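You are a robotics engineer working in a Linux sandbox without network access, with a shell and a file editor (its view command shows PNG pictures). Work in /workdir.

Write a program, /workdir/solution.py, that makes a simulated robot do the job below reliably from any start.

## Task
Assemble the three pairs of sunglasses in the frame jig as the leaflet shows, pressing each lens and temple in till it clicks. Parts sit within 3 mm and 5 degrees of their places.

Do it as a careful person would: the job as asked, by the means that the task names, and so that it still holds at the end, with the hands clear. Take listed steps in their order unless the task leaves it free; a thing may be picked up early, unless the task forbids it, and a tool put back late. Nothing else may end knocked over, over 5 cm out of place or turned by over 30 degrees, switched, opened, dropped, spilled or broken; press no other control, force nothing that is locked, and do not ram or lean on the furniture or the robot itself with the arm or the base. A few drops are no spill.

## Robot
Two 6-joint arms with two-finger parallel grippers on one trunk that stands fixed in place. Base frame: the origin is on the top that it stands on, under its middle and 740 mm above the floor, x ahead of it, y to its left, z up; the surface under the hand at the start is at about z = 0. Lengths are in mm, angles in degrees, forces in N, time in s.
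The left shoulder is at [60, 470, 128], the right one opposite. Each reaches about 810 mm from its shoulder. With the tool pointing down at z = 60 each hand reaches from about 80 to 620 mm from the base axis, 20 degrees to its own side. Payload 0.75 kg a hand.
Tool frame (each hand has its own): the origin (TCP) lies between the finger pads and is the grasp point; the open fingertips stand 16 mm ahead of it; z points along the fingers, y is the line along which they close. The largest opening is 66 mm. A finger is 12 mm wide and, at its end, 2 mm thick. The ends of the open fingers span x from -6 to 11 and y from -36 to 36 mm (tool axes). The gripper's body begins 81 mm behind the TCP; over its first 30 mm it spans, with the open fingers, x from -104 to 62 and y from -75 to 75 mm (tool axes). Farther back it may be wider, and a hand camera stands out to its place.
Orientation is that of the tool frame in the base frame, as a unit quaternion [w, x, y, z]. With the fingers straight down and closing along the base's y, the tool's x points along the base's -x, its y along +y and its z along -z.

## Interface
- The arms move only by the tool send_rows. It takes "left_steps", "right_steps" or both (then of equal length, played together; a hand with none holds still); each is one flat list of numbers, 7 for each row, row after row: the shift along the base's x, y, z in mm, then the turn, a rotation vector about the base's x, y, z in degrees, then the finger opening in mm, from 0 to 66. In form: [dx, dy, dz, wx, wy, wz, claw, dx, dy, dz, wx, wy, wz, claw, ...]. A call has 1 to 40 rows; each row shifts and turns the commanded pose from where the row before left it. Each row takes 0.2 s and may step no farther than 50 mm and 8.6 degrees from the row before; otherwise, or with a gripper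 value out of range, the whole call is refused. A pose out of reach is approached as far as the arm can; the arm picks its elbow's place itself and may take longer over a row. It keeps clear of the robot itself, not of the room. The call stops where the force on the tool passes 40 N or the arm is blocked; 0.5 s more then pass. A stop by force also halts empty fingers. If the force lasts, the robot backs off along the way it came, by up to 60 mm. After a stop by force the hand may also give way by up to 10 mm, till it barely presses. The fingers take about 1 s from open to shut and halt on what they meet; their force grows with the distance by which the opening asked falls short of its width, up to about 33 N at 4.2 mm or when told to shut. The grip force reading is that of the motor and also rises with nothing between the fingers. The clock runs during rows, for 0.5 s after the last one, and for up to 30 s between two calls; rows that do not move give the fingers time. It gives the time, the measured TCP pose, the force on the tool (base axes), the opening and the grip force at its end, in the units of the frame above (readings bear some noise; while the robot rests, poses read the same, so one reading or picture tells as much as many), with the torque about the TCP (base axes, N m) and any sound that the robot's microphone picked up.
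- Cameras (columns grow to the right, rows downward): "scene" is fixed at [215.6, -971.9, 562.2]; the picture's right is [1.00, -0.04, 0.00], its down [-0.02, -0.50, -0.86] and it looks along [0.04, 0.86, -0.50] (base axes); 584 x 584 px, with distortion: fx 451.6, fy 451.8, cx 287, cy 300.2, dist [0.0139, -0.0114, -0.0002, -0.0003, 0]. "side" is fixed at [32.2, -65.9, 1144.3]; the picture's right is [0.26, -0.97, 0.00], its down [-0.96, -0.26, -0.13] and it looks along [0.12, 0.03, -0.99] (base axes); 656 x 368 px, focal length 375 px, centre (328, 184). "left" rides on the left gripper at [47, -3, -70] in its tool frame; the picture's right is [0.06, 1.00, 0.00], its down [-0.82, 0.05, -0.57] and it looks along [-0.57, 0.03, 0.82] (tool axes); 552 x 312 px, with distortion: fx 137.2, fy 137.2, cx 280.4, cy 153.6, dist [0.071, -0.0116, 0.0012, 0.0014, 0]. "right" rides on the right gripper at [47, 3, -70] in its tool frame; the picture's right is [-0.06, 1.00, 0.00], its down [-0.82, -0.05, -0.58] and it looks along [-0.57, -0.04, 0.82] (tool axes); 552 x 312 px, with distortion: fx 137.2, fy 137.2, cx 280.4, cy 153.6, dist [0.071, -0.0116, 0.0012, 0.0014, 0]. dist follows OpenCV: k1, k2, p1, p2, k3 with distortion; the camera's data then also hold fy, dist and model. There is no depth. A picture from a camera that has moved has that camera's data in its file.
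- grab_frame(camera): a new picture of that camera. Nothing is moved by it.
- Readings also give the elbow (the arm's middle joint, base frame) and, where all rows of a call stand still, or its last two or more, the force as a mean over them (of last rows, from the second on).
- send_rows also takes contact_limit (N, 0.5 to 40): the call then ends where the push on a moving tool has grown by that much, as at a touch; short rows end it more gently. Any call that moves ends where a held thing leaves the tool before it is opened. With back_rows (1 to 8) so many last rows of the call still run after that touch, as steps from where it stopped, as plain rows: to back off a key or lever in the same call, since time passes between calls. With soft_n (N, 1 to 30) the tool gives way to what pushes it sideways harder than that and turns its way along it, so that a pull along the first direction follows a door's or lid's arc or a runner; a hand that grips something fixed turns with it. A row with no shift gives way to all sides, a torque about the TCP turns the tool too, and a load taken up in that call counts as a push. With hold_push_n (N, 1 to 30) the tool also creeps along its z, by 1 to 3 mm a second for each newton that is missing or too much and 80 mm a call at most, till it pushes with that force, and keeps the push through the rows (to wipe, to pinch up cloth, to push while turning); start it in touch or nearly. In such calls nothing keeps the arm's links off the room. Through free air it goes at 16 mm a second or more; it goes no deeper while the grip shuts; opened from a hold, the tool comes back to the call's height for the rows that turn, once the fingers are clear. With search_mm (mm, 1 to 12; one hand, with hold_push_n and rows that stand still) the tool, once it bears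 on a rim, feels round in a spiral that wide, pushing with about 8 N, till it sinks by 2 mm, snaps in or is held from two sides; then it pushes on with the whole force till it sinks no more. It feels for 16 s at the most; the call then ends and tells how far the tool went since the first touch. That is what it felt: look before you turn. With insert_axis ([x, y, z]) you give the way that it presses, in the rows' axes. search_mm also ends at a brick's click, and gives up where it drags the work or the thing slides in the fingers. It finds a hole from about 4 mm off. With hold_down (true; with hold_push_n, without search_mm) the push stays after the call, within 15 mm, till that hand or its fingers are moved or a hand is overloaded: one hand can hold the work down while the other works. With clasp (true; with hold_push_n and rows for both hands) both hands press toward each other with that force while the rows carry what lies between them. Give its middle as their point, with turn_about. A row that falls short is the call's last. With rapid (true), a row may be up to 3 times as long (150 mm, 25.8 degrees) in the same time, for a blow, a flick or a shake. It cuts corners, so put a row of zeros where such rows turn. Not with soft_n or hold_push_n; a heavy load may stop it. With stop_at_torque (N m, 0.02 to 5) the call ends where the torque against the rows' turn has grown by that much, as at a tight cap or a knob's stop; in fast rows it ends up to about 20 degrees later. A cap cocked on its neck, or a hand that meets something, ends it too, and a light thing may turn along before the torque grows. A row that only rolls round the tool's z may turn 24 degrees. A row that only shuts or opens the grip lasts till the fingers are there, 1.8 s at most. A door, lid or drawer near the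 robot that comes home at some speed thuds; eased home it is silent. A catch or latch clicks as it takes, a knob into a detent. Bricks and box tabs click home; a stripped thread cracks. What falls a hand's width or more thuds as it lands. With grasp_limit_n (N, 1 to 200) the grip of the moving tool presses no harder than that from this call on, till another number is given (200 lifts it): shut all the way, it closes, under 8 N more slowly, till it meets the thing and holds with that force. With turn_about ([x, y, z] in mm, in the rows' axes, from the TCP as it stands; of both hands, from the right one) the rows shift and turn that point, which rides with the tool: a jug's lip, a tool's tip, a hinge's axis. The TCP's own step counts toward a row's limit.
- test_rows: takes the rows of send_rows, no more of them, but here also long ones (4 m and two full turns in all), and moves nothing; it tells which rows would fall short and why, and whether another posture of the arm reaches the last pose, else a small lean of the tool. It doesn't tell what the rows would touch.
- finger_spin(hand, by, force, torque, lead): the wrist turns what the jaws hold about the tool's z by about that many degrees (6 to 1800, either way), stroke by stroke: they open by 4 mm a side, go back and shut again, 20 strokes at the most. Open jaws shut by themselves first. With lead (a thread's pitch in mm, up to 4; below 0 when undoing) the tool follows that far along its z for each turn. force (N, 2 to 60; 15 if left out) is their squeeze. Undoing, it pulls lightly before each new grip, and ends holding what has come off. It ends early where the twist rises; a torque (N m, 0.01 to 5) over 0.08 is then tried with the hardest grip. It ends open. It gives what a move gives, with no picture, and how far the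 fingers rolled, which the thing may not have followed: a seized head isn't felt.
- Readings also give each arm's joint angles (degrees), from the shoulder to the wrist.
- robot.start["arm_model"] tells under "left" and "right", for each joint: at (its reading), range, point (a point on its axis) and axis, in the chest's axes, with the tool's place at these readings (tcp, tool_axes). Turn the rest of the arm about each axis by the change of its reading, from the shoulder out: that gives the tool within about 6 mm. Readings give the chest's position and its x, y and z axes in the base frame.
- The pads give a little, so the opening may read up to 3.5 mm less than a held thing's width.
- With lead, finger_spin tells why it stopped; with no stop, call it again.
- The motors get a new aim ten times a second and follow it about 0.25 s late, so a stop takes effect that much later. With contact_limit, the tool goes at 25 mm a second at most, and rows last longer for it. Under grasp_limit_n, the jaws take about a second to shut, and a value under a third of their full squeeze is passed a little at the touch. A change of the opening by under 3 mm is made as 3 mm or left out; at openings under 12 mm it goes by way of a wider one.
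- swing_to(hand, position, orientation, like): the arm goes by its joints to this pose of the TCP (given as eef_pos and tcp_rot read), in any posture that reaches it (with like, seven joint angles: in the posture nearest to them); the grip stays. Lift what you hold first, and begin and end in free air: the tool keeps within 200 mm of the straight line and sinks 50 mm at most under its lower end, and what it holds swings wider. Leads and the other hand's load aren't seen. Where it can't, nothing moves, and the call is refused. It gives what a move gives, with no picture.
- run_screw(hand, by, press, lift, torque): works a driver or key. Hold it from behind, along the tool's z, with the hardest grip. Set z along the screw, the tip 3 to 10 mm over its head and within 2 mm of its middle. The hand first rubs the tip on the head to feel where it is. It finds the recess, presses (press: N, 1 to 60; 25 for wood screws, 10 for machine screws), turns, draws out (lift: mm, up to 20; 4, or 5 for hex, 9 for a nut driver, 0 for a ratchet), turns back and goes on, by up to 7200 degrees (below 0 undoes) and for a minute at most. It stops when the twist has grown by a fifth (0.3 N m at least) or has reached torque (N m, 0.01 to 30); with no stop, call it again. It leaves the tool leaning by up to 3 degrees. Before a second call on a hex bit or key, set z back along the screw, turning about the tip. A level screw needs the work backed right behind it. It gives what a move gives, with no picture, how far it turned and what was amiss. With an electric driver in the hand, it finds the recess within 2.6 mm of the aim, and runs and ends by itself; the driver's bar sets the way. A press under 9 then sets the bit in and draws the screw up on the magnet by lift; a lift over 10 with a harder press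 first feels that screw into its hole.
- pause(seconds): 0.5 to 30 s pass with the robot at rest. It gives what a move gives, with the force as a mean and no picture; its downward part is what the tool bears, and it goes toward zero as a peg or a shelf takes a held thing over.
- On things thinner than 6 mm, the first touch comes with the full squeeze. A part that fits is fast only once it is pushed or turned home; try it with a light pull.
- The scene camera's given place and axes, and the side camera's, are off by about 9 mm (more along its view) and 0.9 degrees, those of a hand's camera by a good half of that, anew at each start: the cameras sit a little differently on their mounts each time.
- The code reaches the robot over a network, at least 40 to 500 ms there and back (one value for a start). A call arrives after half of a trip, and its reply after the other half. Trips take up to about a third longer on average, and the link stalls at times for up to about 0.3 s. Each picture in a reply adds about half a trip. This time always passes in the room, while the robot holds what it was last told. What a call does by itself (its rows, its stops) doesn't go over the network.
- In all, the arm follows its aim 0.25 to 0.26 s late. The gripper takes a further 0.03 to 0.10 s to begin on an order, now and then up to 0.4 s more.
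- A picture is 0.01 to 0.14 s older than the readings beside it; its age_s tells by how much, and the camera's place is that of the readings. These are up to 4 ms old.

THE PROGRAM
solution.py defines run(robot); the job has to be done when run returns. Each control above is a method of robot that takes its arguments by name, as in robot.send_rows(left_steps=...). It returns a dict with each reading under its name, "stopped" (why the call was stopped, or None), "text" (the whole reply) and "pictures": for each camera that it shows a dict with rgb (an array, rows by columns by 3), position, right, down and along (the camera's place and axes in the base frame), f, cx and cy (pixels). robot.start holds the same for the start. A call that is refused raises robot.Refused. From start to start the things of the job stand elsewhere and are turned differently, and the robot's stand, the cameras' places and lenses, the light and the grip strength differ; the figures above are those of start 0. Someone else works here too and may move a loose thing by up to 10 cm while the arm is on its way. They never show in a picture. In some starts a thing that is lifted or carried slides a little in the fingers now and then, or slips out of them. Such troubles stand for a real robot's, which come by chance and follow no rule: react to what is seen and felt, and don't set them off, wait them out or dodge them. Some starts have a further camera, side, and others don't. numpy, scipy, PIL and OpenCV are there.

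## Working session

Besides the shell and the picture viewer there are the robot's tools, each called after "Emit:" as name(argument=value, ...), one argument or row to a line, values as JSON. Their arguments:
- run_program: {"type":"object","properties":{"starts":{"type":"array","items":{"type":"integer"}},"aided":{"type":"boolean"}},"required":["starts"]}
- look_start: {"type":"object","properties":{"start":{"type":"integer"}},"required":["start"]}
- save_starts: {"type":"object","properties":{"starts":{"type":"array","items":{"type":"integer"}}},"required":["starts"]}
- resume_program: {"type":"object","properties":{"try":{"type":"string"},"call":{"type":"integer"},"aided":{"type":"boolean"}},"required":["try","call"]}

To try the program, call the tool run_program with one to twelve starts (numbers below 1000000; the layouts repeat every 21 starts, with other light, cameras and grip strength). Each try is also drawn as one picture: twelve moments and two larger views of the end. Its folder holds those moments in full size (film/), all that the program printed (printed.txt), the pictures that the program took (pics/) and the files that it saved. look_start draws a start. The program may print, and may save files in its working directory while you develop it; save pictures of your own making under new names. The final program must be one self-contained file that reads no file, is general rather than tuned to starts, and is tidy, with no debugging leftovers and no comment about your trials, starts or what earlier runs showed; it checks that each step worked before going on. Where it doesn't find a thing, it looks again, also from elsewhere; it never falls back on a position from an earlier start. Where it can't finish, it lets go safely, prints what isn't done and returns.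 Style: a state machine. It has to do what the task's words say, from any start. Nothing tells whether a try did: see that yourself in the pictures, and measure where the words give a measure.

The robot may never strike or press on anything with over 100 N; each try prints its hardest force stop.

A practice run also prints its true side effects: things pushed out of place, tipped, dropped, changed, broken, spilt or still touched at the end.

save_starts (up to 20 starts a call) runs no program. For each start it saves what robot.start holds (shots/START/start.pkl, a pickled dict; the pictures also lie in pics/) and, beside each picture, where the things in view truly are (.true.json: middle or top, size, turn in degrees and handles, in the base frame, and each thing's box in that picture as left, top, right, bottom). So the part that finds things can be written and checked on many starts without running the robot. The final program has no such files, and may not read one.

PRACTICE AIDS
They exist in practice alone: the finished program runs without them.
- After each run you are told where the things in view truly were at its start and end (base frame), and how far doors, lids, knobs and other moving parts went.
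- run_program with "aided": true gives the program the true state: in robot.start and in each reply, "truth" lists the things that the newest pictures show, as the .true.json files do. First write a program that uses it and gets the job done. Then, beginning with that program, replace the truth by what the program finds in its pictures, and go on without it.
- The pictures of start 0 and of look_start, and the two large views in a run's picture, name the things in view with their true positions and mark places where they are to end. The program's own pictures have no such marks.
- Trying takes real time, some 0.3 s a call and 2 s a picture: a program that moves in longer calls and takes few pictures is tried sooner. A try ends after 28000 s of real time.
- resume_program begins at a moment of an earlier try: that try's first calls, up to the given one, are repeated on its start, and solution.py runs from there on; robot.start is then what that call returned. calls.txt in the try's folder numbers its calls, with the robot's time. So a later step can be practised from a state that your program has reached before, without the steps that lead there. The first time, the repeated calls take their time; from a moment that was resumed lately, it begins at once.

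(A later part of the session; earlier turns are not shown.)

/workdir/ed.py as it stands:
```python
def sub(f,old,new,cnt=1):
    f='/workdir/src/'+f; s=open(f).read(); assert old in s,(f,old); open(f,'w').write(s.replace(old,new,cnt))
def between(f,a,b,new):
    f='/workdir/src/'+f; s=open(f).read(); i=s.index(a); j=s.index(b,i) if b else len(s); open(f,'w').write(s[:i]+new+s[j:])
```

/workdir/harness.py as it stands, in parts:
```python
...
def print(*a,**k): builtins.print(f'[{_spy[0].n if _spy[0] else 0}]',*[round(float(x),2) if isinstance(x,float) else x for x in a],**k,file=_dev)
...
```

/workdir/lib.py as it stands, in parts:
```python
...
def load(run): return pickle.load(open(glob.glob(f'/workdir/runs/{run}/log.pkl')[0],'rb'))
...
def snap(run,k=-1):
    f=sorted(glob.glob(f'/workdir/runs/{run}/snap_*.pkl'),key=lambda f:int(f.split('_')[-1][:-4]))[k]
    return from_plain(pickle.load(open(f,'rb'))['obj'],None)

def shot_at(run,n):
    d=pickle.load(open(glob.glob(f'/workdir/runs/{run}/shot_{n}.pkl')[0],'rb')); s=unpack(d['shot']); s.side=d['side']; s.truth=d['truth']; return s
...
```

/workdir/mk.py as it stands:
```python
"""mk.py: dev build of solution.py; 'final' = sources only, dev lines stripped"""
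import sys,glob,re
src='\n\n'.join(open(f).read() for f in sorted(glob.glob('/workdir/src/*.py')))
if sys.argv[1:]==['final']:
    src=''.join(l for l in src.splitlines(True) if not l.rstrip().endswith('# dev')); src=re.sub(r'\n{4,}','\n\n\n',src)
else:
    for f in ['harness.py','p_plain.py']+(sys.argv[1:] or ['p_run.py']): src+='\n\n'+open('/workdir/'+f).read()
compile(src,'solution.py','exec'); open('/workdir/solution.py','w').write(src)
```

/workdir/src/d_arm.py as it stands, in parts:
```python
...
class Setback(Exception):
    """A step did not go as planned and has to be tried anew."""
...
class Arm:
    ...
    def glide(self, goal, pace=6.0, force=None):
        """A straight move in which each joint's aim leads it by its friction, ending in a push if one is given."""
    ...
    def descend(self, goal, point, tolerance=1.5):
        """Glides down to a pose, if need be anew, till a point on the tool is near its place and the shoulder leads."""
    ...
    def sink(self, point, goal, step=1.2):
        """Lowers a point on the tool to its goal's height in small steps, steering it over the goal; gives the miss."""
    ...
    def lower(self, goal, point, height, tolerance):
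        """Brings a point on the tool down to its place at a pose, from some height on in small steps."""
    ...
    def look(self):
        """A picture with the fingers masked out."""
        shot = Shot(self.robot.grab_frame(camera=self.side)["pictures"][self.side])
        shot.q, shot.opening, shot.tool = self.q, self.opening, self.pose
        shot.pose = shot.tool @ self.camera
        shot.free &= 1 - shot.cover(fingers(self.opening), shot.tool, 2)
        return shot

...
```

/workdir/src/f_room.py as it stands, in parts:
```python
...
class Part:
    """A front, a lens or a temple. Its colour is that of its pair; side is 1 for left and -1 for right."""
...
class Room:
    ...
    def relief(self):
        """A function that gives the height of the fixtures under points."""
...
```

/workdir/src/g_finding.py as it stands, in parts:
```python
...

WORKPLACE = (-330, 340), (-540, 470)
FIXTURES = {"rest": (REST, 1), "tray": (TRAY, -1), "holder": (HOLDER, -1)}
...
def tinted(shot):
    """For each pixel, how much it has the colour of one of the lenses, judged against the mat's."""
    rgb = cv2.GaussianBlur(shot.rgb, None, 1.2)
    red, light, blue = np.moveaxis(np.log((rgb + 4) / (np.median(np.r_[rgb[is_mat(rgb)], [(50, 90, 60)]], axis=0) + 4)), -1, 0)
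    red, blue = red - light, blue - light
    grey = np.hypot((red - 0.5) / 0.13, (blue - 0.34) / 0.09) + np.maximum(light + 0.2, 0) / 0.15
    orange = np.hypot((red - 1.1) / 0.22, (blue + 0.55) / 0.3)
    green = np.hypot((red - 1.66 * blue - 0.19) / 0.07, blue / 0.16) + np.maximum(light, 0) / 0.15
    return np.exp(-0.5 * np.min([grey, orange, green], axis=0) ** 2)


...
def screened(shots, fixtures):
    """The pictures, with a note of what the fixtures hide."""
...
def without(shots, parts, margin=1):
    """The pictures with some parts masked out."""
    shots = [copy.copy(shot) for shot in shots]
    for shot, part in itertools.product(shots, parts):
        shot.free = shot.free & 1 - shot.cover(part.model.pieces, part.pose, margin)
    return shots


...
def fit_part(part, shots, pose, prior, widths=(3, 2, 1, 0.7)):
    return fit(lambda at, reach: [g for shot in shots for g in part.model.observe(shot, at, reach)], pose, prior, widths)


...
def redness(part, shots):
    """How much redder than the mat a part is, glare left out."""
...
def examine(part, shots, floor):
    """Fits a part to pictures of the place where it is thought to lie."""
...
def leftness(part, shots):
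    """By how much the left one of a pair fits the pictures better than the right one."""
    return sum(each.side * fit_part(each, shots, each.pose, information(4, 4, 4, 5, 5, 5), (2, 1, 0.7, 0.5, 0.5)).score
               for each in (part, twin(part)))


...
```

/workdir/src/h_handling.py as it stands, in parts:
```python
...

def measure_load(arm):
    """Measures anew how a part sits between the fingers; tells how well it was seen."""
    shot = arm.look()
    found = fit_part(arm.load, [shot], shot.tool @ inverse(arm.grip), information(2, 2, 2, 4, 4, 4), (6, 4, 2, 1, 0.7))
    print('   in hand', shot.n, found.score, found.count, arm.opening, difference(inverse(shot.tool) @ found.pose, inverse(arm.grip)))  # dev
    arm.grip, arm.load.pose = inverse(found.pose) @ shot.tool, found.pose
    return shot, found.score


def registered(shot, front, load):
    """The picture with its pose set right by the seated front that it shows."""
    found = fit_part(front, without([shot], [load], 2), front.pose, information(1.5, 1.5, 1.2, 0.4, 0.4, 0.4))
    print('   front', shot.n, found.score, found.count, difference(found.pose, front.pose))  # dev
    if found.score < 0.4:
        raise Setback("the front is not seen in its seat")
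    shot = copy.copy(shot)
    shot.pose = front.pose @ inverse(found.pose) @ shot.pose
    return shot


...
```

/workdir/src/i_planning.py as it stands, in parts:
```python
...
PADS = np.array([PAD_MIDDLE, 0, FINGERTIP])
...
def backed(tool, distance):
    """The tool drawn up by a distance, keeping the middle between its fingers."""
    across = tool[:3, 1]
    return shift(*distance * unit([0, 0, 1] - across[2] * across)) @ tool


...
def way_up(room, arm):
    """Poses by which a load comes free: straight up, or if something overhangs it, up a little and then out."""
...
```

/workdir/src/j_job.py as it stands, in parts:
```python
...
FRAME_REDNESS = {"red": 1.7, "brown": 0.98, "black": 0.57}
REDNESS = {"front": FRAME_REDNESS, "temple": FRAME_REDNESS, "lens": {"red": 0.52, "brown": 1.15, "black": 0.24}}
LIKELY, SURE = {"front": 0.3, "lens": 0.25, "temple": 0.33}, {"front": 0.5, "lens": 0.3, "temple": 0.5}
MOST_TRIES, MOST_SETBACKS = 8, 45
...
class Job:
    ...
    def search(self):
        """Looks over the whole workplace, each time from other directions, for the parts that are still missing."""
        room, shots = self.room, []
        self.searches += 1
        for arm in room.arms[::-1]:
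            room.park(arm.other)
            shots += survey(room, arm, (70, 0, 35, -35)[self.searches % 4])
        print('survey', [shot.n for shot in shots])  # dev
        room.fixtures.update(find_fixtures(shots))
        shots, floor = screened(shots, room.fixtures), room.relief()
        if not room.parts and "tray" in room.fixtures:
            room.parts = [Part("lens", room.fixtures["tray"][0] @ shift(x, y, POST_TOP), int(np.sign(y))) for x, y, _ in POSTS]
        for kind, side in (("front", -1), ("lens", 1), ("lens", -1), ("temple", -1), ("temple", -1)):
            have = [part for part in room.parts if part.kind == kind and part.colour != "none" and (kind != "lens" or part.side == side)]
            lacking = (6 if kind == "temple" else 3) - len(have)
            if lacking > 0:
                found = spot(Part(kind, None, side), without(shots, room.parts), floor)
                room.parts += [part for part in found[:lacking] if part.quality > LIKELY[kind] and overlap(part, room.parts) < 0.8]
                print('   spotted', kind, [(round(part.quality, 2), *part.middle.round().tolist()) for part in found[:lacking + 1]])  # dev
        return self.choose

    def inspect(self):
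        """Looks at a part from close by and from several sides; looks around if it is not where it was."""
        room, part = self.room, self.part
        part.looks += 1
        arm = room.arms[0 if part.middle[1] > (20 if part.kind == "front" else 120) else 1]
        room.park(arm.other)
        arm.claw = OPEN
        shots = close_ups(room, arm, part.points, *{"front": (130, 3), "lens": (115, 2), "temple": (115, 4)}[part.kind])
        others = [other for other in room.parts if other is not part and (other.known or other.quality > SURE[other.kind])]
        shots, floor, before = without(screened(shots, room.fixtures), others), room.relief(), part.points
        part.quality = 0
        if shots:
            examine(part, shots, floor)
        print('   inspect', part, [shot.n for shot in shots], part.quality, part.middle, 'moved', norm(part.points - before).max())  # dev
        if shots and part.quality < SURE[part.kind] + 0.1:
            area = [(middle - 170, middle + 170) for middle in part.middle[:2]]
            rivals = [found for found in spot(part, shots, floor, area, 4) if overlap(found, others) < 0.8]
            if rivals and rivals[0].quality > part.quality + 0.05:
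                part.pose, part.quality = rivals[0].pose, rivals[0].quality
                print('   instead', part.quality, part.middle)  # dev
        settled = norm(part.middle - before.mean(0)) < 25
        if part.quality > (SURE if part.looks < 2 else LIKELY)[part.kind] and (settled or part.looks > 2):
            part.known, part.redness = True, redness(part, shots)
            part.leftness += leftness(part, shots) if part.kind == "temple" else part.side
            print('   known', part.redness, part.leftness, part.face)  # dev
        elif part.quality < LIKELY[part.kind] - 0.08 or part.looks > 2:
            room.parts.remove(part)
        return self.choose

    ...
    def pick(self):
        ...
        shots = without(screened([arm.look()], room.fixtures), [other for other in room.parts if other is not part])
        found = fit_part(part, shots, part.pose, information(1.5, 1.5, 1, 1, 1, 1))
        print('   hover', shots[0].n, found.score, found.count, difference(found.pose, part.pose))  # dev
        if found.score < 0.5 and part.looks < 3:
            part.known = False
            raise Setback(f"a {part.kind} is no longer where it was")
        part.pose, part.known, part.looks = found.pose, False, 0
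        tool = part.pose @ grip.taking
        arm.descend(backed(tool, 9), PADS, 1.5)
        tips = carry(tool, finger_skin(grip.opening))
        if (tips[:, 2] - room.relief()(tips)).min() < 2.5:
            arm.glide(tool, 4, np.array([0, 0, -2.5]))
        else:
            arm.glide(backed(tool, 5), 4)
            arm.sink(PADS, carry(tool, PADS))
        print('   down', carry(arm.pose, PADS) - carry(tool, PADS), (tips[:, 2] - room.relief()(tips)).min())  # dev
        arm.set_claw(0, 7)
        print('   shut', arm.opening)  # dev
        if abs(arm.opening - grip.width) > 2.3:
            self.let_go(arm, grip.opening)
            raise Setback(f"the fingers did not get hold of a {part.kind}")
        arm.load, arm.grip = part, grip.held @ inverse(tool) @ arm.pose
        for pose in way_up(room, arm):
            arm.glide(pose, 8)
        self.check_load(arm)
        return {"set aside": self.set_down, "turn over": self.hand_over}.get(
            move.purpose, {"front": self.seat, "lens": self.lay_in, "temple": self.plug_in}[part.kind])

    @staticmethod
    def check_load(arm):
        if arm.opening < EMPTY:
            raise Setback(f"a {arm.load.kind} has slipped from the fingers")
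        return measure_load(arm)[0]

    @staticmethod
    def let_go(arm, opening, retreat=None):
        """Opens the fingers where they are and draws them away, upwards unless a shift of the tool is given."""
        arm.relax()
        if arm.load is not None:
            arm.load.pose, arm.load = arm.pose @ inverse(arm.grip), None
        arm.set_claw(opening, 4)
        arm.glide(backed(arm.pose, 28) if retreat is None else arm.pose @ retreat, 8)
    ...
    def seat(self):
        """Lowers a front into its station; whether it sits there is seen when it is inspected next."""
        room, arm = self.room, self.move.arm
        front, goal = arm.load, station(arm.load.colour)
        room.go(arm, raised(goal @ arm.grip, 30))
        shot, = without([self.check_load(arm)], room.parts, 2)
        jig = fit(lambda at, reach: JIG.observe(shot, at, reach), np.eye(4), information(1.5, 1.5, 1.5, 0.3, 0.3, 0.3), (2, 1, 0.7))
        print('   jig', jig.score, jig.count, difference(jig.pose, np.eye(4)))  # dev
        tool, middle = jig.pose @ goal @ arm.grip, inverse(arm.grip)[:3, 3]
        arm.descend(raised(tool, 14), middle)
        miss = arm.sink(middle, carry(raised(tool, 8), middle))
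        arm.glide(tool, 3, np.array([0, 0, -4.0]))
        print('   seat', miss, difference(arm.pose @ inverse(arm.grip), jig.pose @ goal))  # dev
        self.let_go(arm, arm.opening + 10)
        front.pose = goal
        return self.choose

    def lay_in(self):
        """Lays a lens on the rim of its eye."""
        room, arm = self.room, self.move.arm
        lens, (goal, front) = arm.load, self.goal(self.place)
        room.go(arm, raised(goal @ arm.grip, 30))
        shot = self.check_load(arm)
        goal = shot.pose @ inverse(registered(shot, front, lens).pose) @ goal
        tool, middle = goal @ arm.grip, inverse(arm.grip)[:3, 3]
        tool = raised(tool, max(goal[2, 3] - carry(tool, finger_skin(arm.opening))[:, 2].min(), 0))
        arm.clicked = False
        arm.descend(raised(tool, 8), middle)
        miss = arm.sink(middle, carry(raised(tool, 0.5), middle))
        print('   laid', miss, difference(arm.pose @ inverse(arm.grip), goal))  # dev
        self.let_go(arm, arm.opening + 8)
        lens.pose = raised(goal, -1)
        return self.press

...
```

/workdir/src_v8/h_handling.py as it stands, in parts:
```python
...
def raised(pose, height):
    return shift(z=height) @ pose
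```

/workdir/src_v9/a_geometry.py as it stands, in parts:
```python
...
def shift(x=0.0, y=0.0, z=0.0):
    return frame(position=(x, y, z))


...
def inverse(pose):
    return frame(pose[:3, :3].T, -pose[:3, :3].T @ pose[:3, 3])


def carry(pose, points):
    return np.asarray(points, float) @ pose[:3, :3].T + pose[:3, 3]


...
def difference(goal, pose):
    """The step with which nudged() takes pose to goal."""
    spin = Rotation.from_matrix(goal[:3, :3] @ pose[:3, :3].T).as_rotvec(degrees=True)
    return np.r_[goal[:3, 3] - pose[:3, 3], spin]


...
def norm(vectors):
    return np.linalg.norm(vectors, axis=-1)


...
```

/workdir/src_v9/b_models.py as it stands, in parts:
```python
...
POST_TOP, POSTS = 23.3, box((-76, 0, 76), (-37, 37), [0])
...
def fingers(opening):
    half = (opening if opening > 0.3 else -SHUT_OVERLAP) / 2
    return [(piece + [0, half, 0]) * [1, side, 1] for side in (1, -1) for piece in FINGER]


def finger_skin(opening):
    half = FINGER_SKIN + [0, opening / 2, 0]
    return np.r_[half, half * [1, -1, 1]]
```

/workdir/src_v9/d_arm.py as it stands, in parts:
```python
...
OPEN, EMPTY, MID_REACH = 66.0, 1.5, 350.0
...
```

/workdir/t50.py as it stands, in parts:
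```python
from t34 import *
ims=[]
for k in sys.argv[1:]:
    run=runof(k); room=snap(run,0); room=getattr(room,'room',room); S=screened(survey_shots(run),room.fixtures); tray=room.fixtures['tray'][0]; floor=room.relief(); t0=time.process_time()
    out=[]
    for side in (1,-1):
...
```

View /workdir/v/a.png

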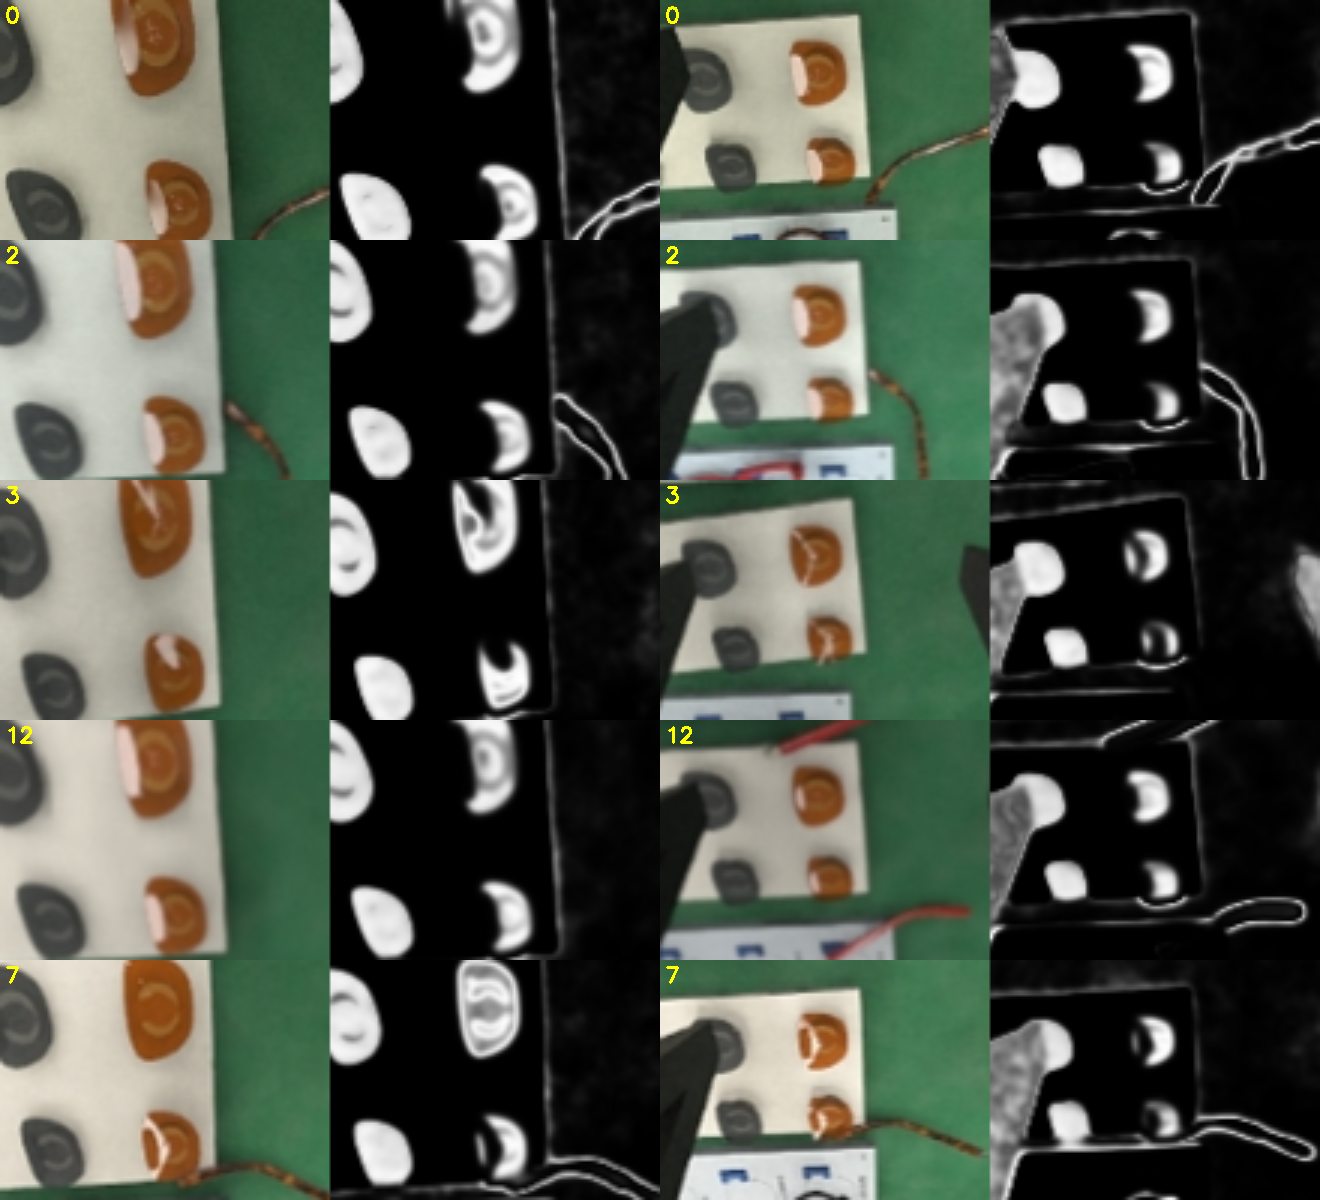

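```bash
cd /workdir && cat > /tmp/e3.py <<'E'
import sys; sys.path.insert(0,'/workdir')
from ed import *
sub('g_finding.py','orange = np.hypot((red - 1.1) / 0.22, (blue + 0.55) / 0.3)','orange = np.maximum(0.95 - red + blue, 0) / 0.25 + np.maximum(red - 1.35, 0) / 0.15')
f='h_handling.py'
between(f,'def measure_load','def registered','''def held_within(tool, pose, spreads):
    """Prior for the pose of a held part, from its spreads about the pads in the tool's axes."""
    axes, lever = tool[:3, :3], pose[:3, 3] - carry(tool, PADS)
    steps = np.block([[axes, np.radians(np.cross(axes.T, lever)).T], [np.zeros((3, 3)), axes]]) * spreads
    return np.linalg.inv(steps @ steps.T)


def measure_load(room, arm, settled):
    """Measures how a part sits between the fingers. Once settled, it is taken to have slid only if that shows clearly."""
    shot, part = arm.look(), arm.load
    shots, pose = without([shot], [other for other in room.parts if other is not part]), shot.tool @ inverse(arm.grip)
    found = fit_part(part, shots, pose, held_within(shot.tool, pose, [2, 0.6, 2, 2, 4, 2]), (6, 4, 2, 1, 0.7))
    still = fit_part(part, shots, pose, held_within(shot.tool, pose, [0.2, 0.1, 0.2, 0.2, 0.4, 0.2]), (1.5, 1, 0.7))
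    print('   in hand', shot.n, found.score, still.score, found.count, arm.opening, difference(inverse(shot.tool) @ found.pose, inverse(arm.grip)))  # dev
    if still.score > found.score - 0.1 * settled:
        found = still
    arm.grip, part.pose = inverse(found.pose) @ shot.tool, found.pose
    return shot


''')
f='j_job.py'
sub(f,'''    @staticmethod
    def check_load(arm):
        if arm.opening < EMPTY:
            raise Setback(f"a {arm.load.kind} has slipped from the fingers")
        return measure_load(arm)[0]
''','''    def check_load(self, arm, settled=True):
        if arm.opening < EMPTY:
            raise Setback(f"a {arm.load.kind} has slipped from the fingers")
        return measure_load(self.room, arm, settled)
''')
sub(f,'''grip.held @ inverse(tool) @ arm.pose
        for pose in way_up(room, arm):
            arm.glide(pose, 8)
        self.check_load(arm)''','''grip.held @ shift(*(inverse(tool) @ arm.pose)[:3, 3] * [1, 0, 1])
        for pose in way_up(room, arm):
            arm.glide(pose, 8)
        self.check_load(arm, False)''')
sub(f,'''        arm.descend(backed(tool, 9), PADS, 1.5)
        tips = carry(tool, finger_skin(grip.opening))
        if (tips[:, 2] - room.relief()(tips)).min() < 2.5:
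            arm.glide(tool, 4, np.array([0, 0, -2.5]))
        else:
            arm.glide(backed(tool, 5), 4)
            arm.sink(PADS, carry(tool, PADS))
''','''        tips = carry(tool, finger_skin(grip.opening))
        if (tips[:, 2] - room.relief()(tips)).min() < 2.5:
            arm.descend(backed(tool, 9), PADS)
            arm.glide(tool, 4, np.array([0, 0, -2.5]))
        else:
            arm.lower(tool, PADS, 9, 1.5)
''')
sub(f,'''        arm.descend(raised(tool, 14), middle)
        miss = arm.sink(middle, carry(raised(tool, 8), middle))
''','''        arm.lower(raised(tool, 8), middle, 6, 1.2)
''')
sub(f,"print('   seat', miss, ","print('   seat', ")
sub(f,'''        arm.descend(raised(tool, 8), middle)
        miss = arm.sink(middle, carry(raised(tool, 0.5), middle))
        print('   laid', miss, ''','''        arm.lower(raised(tool, 0.3), middle, 8, 0.7)
        print('   laid', ''')
sub(f,'''LIKELY, SURE = {"front": 0.3, "lens": 0.25, "temple": 0.33}, {"front": 0.5, "lens": 0.3, "temple": 0.5}''','''LIKELY, SURE = {"front": 0.3, "lens": 0.3, "temple": 0.33}, {"front": 0.5, "lens": 0.35, "temple": 0.5}''')
sub(f,'''"lens": (115, 2)''','''"lens": (125, 2)''')
sub(f,'''            part.leftness += leftness(part, shots) if part.kind == "temple" else part.side''','''            part.leftness += {"front": 0, "lens": part.side}[part.kind] if part.kind != "temple" else leftness(part, shots)''')
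E
python /tmp/e3.py; python t50.py 2 3 | cut -c1-200; cat > t52.py <<'E'
from t34 import *
for run in ('035_start0','035_start15'):
    job=snap(run,0); room=job.room; floor=room.relief(); tray=room.fixtures['tray'][0]
    for m in re.findall(r'inspect None lens (-?1) \[(\d+), (\d+)\]',open(f'runs/{run}/dev.txt').read()):
        S=screened([shot_at(run,int(n)) for n in m[1:]],room.fixtures); c=np.mean([s.tool[:3,3]+45*s.tool[:3,2]+35*s.tool[:3,0] for s in S],0)
        j=norm((carry(tray,POSTS)-c)[:,:2]).argmin(); p=Part('lens',tray@shift(*POSTS[j,:2],POST_TOP),int(m[0])); p0=p.pose; examine(p,S,floor); print(m,j,round(p.quality,2),difference(p.pose,p0),redness(p,S).round(2))
E
python t52.py
```

```text
2 1 0.68+g(-0) 0.60+o(0) 0.60~o(-3) 0.58~g(-2) 0.41+G(1) 0.38@[60, 460, 1] 0.20@[-271, -404, 0] 0.20@[-217, 468, 13] 0.19@[-329, 370, -1] 9
2 -1 0.67~g(4) 0.64+o(2) 0.62+g(0) 0.58~o(3) 0.42~G(1) 0.37@[56, 460, 1] 0.22@[-271, -404, 0] 0.20@[-217, 469, 13] 0.18@[-325, -410, 0] 17
3 1 0.71~o(-1) 0.66+o(-1) 0.62+g(1) 0.51+G(-3) 0.48~g(-2) 0.43@[63, 460, 1] 0.40~G(-4) 0.38@[52, 442, 10] 0.21@[-212, 462, 13] 10
3 -1 0.74+o(1) 0.64~o(1) 0.60~g(2) 0.51+g(0) 0.49~G(-1) 0.42@[62, 460, 1] 0.40+G(-0) 0.21@[-212, 463, 13] 0.19@[-338, 371, 1] 20
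('-1', '92', '94') 0 0.83 [-0.1  -0.86  0.74  0.24 -0.15 -0.29] 1.15
('1', '96', '98') 1 0.79 [-0.03 -1.84  1.17  0.45 -0.88  0.28] 1.1
('-1', '100', '102') 2 0.72 [-0.16 -0.89  1.15  0.85 -0.97  0.28] 0.48
('1', '104', '106') 3 0.63 [ 0.23 -2.14  0.94  0.29 -0.19  0.2 ] 0.43
('-1', '108', '110') 4 0.49 [-0.03 -1.33 -0.45 -0.19 -0.57 -0.49] -0.13
('-1', '112', '114') 5 0.35 [ 2.14 -2.42  0.04 -0.35 -0.41  0.23] 0.35
('-1', '116', '118') 5 0.4 [ 0.48 -1.2   0.37 -0.47  0.51 -0.12] -0.06
('1', '120', '122') 5 0.28 [ 0.75 -2.21  0.39 -0.05  0.59 -1.25] 0.06
('1', '124', '126') 5 0.0 [-0.32  0.01 -0.   -0.    0.    0.02] 0.52
('1', '128', '130') 1 0.0 [-0.15 -0.17 -0.   -0.    0.   -0.03] 0.54
('1', '516', '518') 5 0.0 [-0.32  0.01 -0.   -0.    0.    0.02] 0.55
('-1', '522', '524') 5 0.35 [ 0.45 -0.54  0.63 -1.36 -0.63  0.2 ] -0.12
('1', '552', '554') 5 0.0 [-0.32  0.01 -0.   -0.    0.    0.02] 0.55
('-1', '92', '94') 0 0.82 [-0.14  0.49  0.16  0.23 -0.04  0.23] 1.2
('1', '96', '98') 1 0.81 [-0.1  -0.3   0.34  0.04 -0.19 -0.17] 1.17
('-1', '100', '102') 2 0.81 [-0.15  0.64  0.92 -0.06 -0.24 -0.07] 0.51
('1', '104', '106') 3 0.79 [-0.11 -0.44  0.88 -0.11 -0.1  -0.7 ] 0.54
('-1', '108', '110') 4 0.51 [ 0.32  0.45  0.03 -0.2  -0.26 -0.48] -0.1
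('-1', '112', '114') 1 0.62 [-0.47  1.58  0.45 -0.41 -0.36  0.55] 1.11
('-1', '116', '118') 5 0.55 [-0.03  1.37  1.11 -0.6  -0.    0.03] 0.11
('1', '120', '122') 5 0.52 [ 0.22 -0.29  0.34  0.1  -0.27 -0.05] -0.13
('1', '124', '126') 1 0.47 [-0.19 -0.45 -0.07 -0.03  0.06  2.  ] 1.17
('1', '128', '130') 5 0.54 [ 0.42 -0.3   0.53  0.1  -0.07  0.93] 0.18
('-1', '530', '532') 4 0.53 [-0.28  0.17  0.55 -0.01 -0.06 -0.02] -0.05
('-1', '534', '536') 5 0.02 [-12.37  -0.2   -0.01  -0.02   0.18   8.59] 0.62
('-1', '538', '540') 1 0.01 [-5.21  8.86  0.24  0.07  0.02 -0.46] 0.62
('-1', '606', '608') 0 0.0 [-17.86  -3.82  -0.    -0.     0.    -2.73] 0.59
('-1', '610', '612') 3 0.01 [-6.66 -0.37  0.36  0.19 -0.1   0.64] 0.61
('-1', '614', '616') 1 0.0 [ 0.59 -0.06 -0.   -0.    0.   -0.06] 0.58
```

```bash
cd /workdir && cat > /tmp/e4.py <<'E'
import sys; sys.path.insert(0,'/workdir')
from ed import *
sub('g_finding.py','/ 0.07, blue / 0.16)','/ 0.07, (blue + 0.03) / 0.25)')
sub('j_job.py','"black": 0.24}','"black": 0.1}')
sub('g_finding.py','WORKPLACE = (-330, 340), (-540, 470)','WORKPLACE, AROUND_TRAY = ((-330, 340), (-540, 470)), ((-250, 250), (-450, 250))')
sub('j_job.py','without(shots, room.parts), floor)','without(shots, room.parts), floor, AROUND_TRAY if kind == "lens" else WORKPLACE)')
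E
python /tmp/e4.py; python t52.py | awk '{print $1,$2,$3,$4,$5}' | sed -n '5,8p;12p;18,23p'; python mk.py
```

```text
('-1', '108', '110') 4 0.53
('-1', '112', '114') 5 0.36
('-1', '116', '118') 5 0.42
('1', '120', '122') 5 0.28
('-1', '522', '524') 5 0.4
('-1', '108', '110') 4 0.59
('-1', '112', '114') 1 0.61
('-1', '116', '118') 5 0.58
('1', '120', '122') 5 0.62
('1', '124', '126') 1 0.46
('1', '128', '130') 5 0.55
```

Emit:
run_program(
  starts=[15,7],
  aided=true,
)

```text
start 15: the program ran to its end; ended at 1056 s after 642 calls; force stops 0; side effects: sun grey left lens is still touched; picture: runs/036_start15/film.png
truly, at the start (base frame, mm): black sunglass front middle [334.0, -17.0, 18.0], turned -97.0 degrees; brown sunglass front middle [332.0, 335.0, 19.0], turned 139.0 degrees; red sunglass front middle [157.0, 144.0, 10.0], turned -150.0 degrees; green left-hand lens middle [430.0, -143.0, 25.0], turned -90.0 degrees; green right-hand lens middle [430.0, -217.0, 25.0], turned -90.0 degrees; orange left-hand lens middle [278.0, -143.0, 25.0], turned -90.0 degrees; orange right-hand lens middle [278.0, -217.0, 25.0], turned -90.0 degrees; grey left-hand lens middle [354.0, -143.0, 25.0], turned -90.0 degrees; grey right-hand lens middle [354.0, -217.0, 25.0], turned -90.0 degrees; black left-hand plug-in temple middle [140.0, -217.0, 4.0], turned -158.0 degrees; black right-hand plug-in temple middle [383.0, -302.0, 38.0], turned 9.0 degrees; brown left-hand plug-in temple middle [531.0, -286.0, 4.0], turned -61.0 degrees; brown right-hand plug-in temple middle [462.0, -460.0, 3.0], turned 100.0 degrees; red left-hand plug-in temple middle [203.0, -41.0, 4.0], turned -48.0 degrees; red right-hand plug-in temple middle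 [507.0, -415.0, 3.0], turned 66.0 degrees; lens rest middle [355.0, -180.0, 12.0], turned -90.0 degrees
truly, at the end (base frame, mm): black sunglass front middle [276.0, 20.0, 18.0], turned -90.0 degrees; brown sunglass front middle [355.0, 20.0, 18.0], turned -90.0 degrees; red sunglass front middle [436.0, 20.0, 18.0], turned -90.0 degrees; green left-hand lens middle [430.0, -143.0, 25.0], turned -90.0 degrees; green right-hand lens middle [430.0, -217.0, 25.0], turned -90.0 degrees; orange left-hand lens middle [278.0, -143.0, 25.0], turned -90.0 degrees; orange right-hand lens middle [278.0, -217.0, 25.0], turned -90.0 degrees; grey left-hand lens middle [294.0, -419.0, 231.0], turned -176.0 degrees; grey right-hand lens middle [354.0, -217.0, 25.0], turned -90.0 degrees; black left-hand plug-in temple middle [140.0, -217.0, 4.0], turned -158.0 degrees; black right-hand plug-in temple middle [383.0, -302.0, 38.0], turned 9.0 degrees; brown left-hand plug-in temple middle [531.0, -286.0, 4.0], turned -61.0 degrees; brown right-hand plug-in temple middle [462.0, -460.0, 3.0], turned 100.0 degrees; red left-hand plug-in temple middle [203.0, -41.0, 4.0], turned -48.0 degrees; red right-hand plug-in temple middle [507.0, -415.0, 3.0], turned 66.0 degrees; temple holder middle [375.0, -322.0, 17.0], turned -90.0 degrees
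filled 3 setbacks 5 t 1056.3

start 7: the program ran to its end; ended at 2010 s after 1008 calls; force stops 0; side effects: sun brown right temple is still touched; picture: runs/036_start7/film.png
truly, at the start (base frame, mm): black sunglass front middle [320.0, 26.0, 18.0], turned 41.0 degrees; brown sunglass front middle [430.0, 201.0, 24.0], turned 114.0 degrees; red sunglass front middle [208.0, 217.0, 15.0], turned -30.0 degrees; green left-hand lens middle [419.0, -127.0, 25.0], turned -90.0 degrees; green right-hand lens middle [419.0, -201.0, 25.0], turned -90.0 degrees; orange left-hand lens middle [267.0, -127.0, 25.0], turned -90.0 degrees; orange right-hand lens middle [267.0, -201.0, 25.0], turned -90.0 degrees; grey left-hand lens middle [343.0, -127.0, 25.0], turned -90.0 degrees; grey right-hand lens middle [343.0, -201.0, 25.0], turned -90.0 degrees; black left-hand plug-in temple middle [515.0, -259.0, 4.0], turned 166.0 degrees; black right-hand plug-in temple middle [436.0, -417.0, 3.0], turned 38.0 degrees; brown left-hand plug-in temple middle [195.0, -76.0, 8.0], turned -58.0 degrees; brown right-hand plug-in temple middle [541.0, -322.0, 4.0], turned 177.0 degrees; red left-hand plug-in temple middle [212.0, -417.0, 4.0], turned -175.0 degrees; red right-hand plug-in temple middle [113.0, -227.0, 3.0], turned 2.0 degrees; temple holder middle [375.0, -322.0, 17.0], turned -90.0 degrees
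truly, at the end (base frame, mm): black sunglass front middle [275.0, 20.0, 18.0], turned -90.0 degrees; brown sunglass front middle [355.0, 19.0, 18.0], turned -90.0 degrees; red sunglass front middle [435.0, 20.0, 18.0], turned -90.0 degrees; green left-hand lens middle [274.0, 55.0, 15.0], turned -90.0 degrees; green right-hand lens middle [274.0, -14.0, 15.0], turned -91.0 degrees; orange left-hand lens middle [354.0, 54.0, 15.0], turned -90.0 degrees; orange right-hand lens middle [354.0, -15.0, 15.0], turned -90.0 degrees; grey left-hand lens middle [434.0, 54.0, 15.0], turned -90.0 degrees; grey right-hand lens middle [434.0, -15.0, 15.0], turned -90.0 degrees; black left-hand plug-in temple middle [270.0, 81.0, 92.0], turned -91.0 degrees; black right-hand plug-in temple middle [436.0, -417.0, 3.0], turned 38.0 degrees; brown left-hand plug-in temple middle [350.0, 80.0, 92.0], turned -90.0 degrees; brown right-hand plug-in temple middle [331.0, -403.0, 251.0], turned 179.0 degrees; red left-hand plug-in temple middle [430.0, 80.0, 92.0], turned -89.0 degrees; red right-hand plug-in temple middle [430.0, -41.0, 92.0], turned -88.0 degrees; temple holder middle [375.0, -322.0, 17.0], turned -90.0 degrees
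filled 13 setbacks 5 t 2009.7
```

```bash
cd /workdir; grep -E "SETBACK" runs/036_start*/dev.txt | cut -c1-220; awk '/for the red pair.s left lens/{f=1} f' runs/036_start15/dev.txt | cut -c1-130 | head -44
```

```text
runs/036_start15/dev.txt:[380] SETBACK the right arm cannot be steered finely enough ['    arm.lower(raised(tool, 0.3), middle, 8, 0.7)', '    ~~~~~~~~~^^^^^^^^^^^^^^^^^^^^^^^^^^^^^^^^^^^']
runs/036_start15/dev.txt:[472] SETBACK the right arm cannot be steered finely enough ['    arm.lower(raised(tool, 0.3), middle, 8, 0.7)', '    ~~~~~~~~~^^^^^^^^^^^^^^^^^^^^^^^^^^^^^^^^^^^']
runs/036_start15/dev.txt:[497] SETBACK the fingers did not get hold of a lens ['  File "solution.py", line 1691, in run', '    state = state()']
runs/036_start15/dev.txt:[519] SETBACK the right arm was stopped on its way ['    self.drive([self.friction.aim(self.q)])', '    ~~~~~~~~~~^^^^^^^^^^^^^^^^^^^^^^^^^^^^^']
runs/036_start15/dev.txt:[640] SETBACK the right arm cannot be steered finely enough ['    arm.lower(raised(tool, 0.3), middle, 8, 0.7)', '    ~~~~~~~~~^^^^^^^^^^^^^^^^^^^^^^^^^^^^^^^^^^^']
runs/036_start7/dev.txt:[902] SETBACK there is no room to watch the socket ['    room.go(arm.other, watch_point(room, arm.other, mouth[:3, 3] + [0, 0, 5]))', '                       ~~~~~~~~~~~^^^^^^^^^^^^^^^^^^^^^^^^^^^
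runs/036_start7/dev.txt:[928] SETBACK there is no room to watch the socket ['    room.go(arm.other, watch_point(room, arm.other, mouth[:3, 3] + [0, 0, 5]))', '                       ~~~~~~~~~~~^^^^^^^^^^^^^^^^^^^^^^^^^^^
runs/036_start7/dev.txt:[954] SETBACK there is no room to watch the socket ['    room.go(arm.other, watch_point(room, arm.other, mouth[:3, 3] + [0, 0, 5]))', '                       ~~~~~~~~~~~^^^^^^^^^^^^^^^^^^^^^^^^^^^
runs/036_start7/dev.txt:[980] SETBACK there is no room to watch the socket ['    room.go(arm.other, watch_point(room, arm.other, mouth[:3, 3] + [0, 0, 5]))', '                       ~~~~~~~~~~~^^^^^^^^^^^^^^^^^^^^^^^^^^^
runs/036_start7/dev.txt:[1006] SETBACK there is no room to watch the socket ['    room.go(arm.other, watch_point(room, arm.other, mouth[:3, 3] + [0, 0, 5]))', '                       ~~~~~~~~~~~^^^^^^^^^^^^^^^^^^^^^^^^^^
[259]    for the red pair's left lens : assemble red lens 1 [   0.08 -163.12   24.47] right cost 2.27 open 46.2 [-1.2  -6.47 17.82
[259] PICK t 476.9 cpu 55.87
[261]    hover 261 0.83 52 [-0.31 -0.08  0.38 -0.1  -0.15 -0.35]
[262]    descend [-0.59  0.07  0.12] [ 0.12 -0.08  0.36] 1.66
[269]    sunk [-0.66 -0.91 -0.35]
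[269]    down [0.66 0.91 0.35] 16.55
[270]    shut 34.2
[272]    in hand 272 0.91 0.91 27 34.2 [-0.59 -0.17  0.38  0.12 -0.8  -0.07]
[272] LAY_IN t 497.1 cpu 56.57
[274]    in hand 274 0.96 0.95 22 34.2 [ 0.4  -0.03 -0.62 -0.87  0.21  0.68]
[274]    front 274 0.89 217 [-0.29  0.24 -0.64 -0.27 -0.09  0.07]
[275]    descend [ 0.63 -0.24  0.03] [ 0.13 -0.08  0.17] 1.2
[300]    sunk [-0.54 -0.84 -1.15]
[302]    descend [0.42 0.72 5.59] [ 0.44 -0.16  0.1 ] 0.89
[304]    descend [0.28 1.13 4.88] [ 0.43 -0.4   0.32] 1.29
[306]    descend [0.89 0.29 3.41] [ 0.06 -0.25  0.01] 1.25
[308]    descend [ 1.12 -0.11  2.88] [-0.02 -0.23 -0.2 ] 1.24
[333]    sunk [ 0.02 -1.93 -0.73]
[335]    descend [0.48 1.35 7.02] [ 0.63 -0.33  0.09] 1.09
[337]    descend [0.1  0.48 6.76] [ 0.34 -0.15 -0.18] 1.27
[339]    descend [ 0.71 -0.08  5.74] [ 0.25 -0.21 -0.23] 1.32
[341]    descend [-0.51 -0.15  5.2 ] [ 0.43 -0.09  0.4 ] 1.19
[366]    sunk [-0.13 -1.83 -0.94]
[368]    descend [-2.56  2.14  6.47] [ 0.31 -0.13  0.41] 1.58
[370]    descend [-2.28  3.08  4.84] [0.07 0.   0.58] 1.16
[372]    descend [-2.72  0.72  1.57] [-0.17  0.02  0.44] 1.41
[374]    descend [-1.71  0.39  3.36] [-0.09 -0.22  0.05] 1.71
[379]    sunk [-2.98  0.42 -1.32]
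[380] SETBACK the right arm cannot be steered finely enough ['    arm.lower(raised(tool, 0.3), middle, 8, 0.7)', '    ~~~~~~~~~^^^
[380] RECOVER t 632.0 cpu 58.1
[382] SET_DOWN t 634.6 cpu 58.12
[382]    place [-160.   -175.      0.38] 0.0
[384]    in hand 384 1.0 0.97 35 34.2 [ 1.11 -0.38  0.35 -0.45 -0.75 -0.38]
[389] CHOOSE t 650.2 cpu 60.18
[389] INSPECT t 650.2 cpu 60.18
[393]    inspect red lens 1 [391, 393] 0.35 [-156.96 -176.      1.75] moved 4.12
[393]    instead 0.42 [-109.36  -77.58   -0.6 ]
[393] CHOOSE t 656.5 cpu 62.89
[393] INSPECT t 656.5 cpu 62.9
[397]    inspect red lens 1 [395, 397] 0.08 [-107.06  -76.18   12.68] moved 16.74
[397]    instead 0.32 [-157.34 -176.23    1.18]
[397] CHOOSE t 670.4 cpu 64.66
[397] INSPECT t 670.4 cpu 64.66
[401]    inspect red lens 1 [399, 401] 0.42 [-157.18 -176.08    2.26] moved 1.24
```

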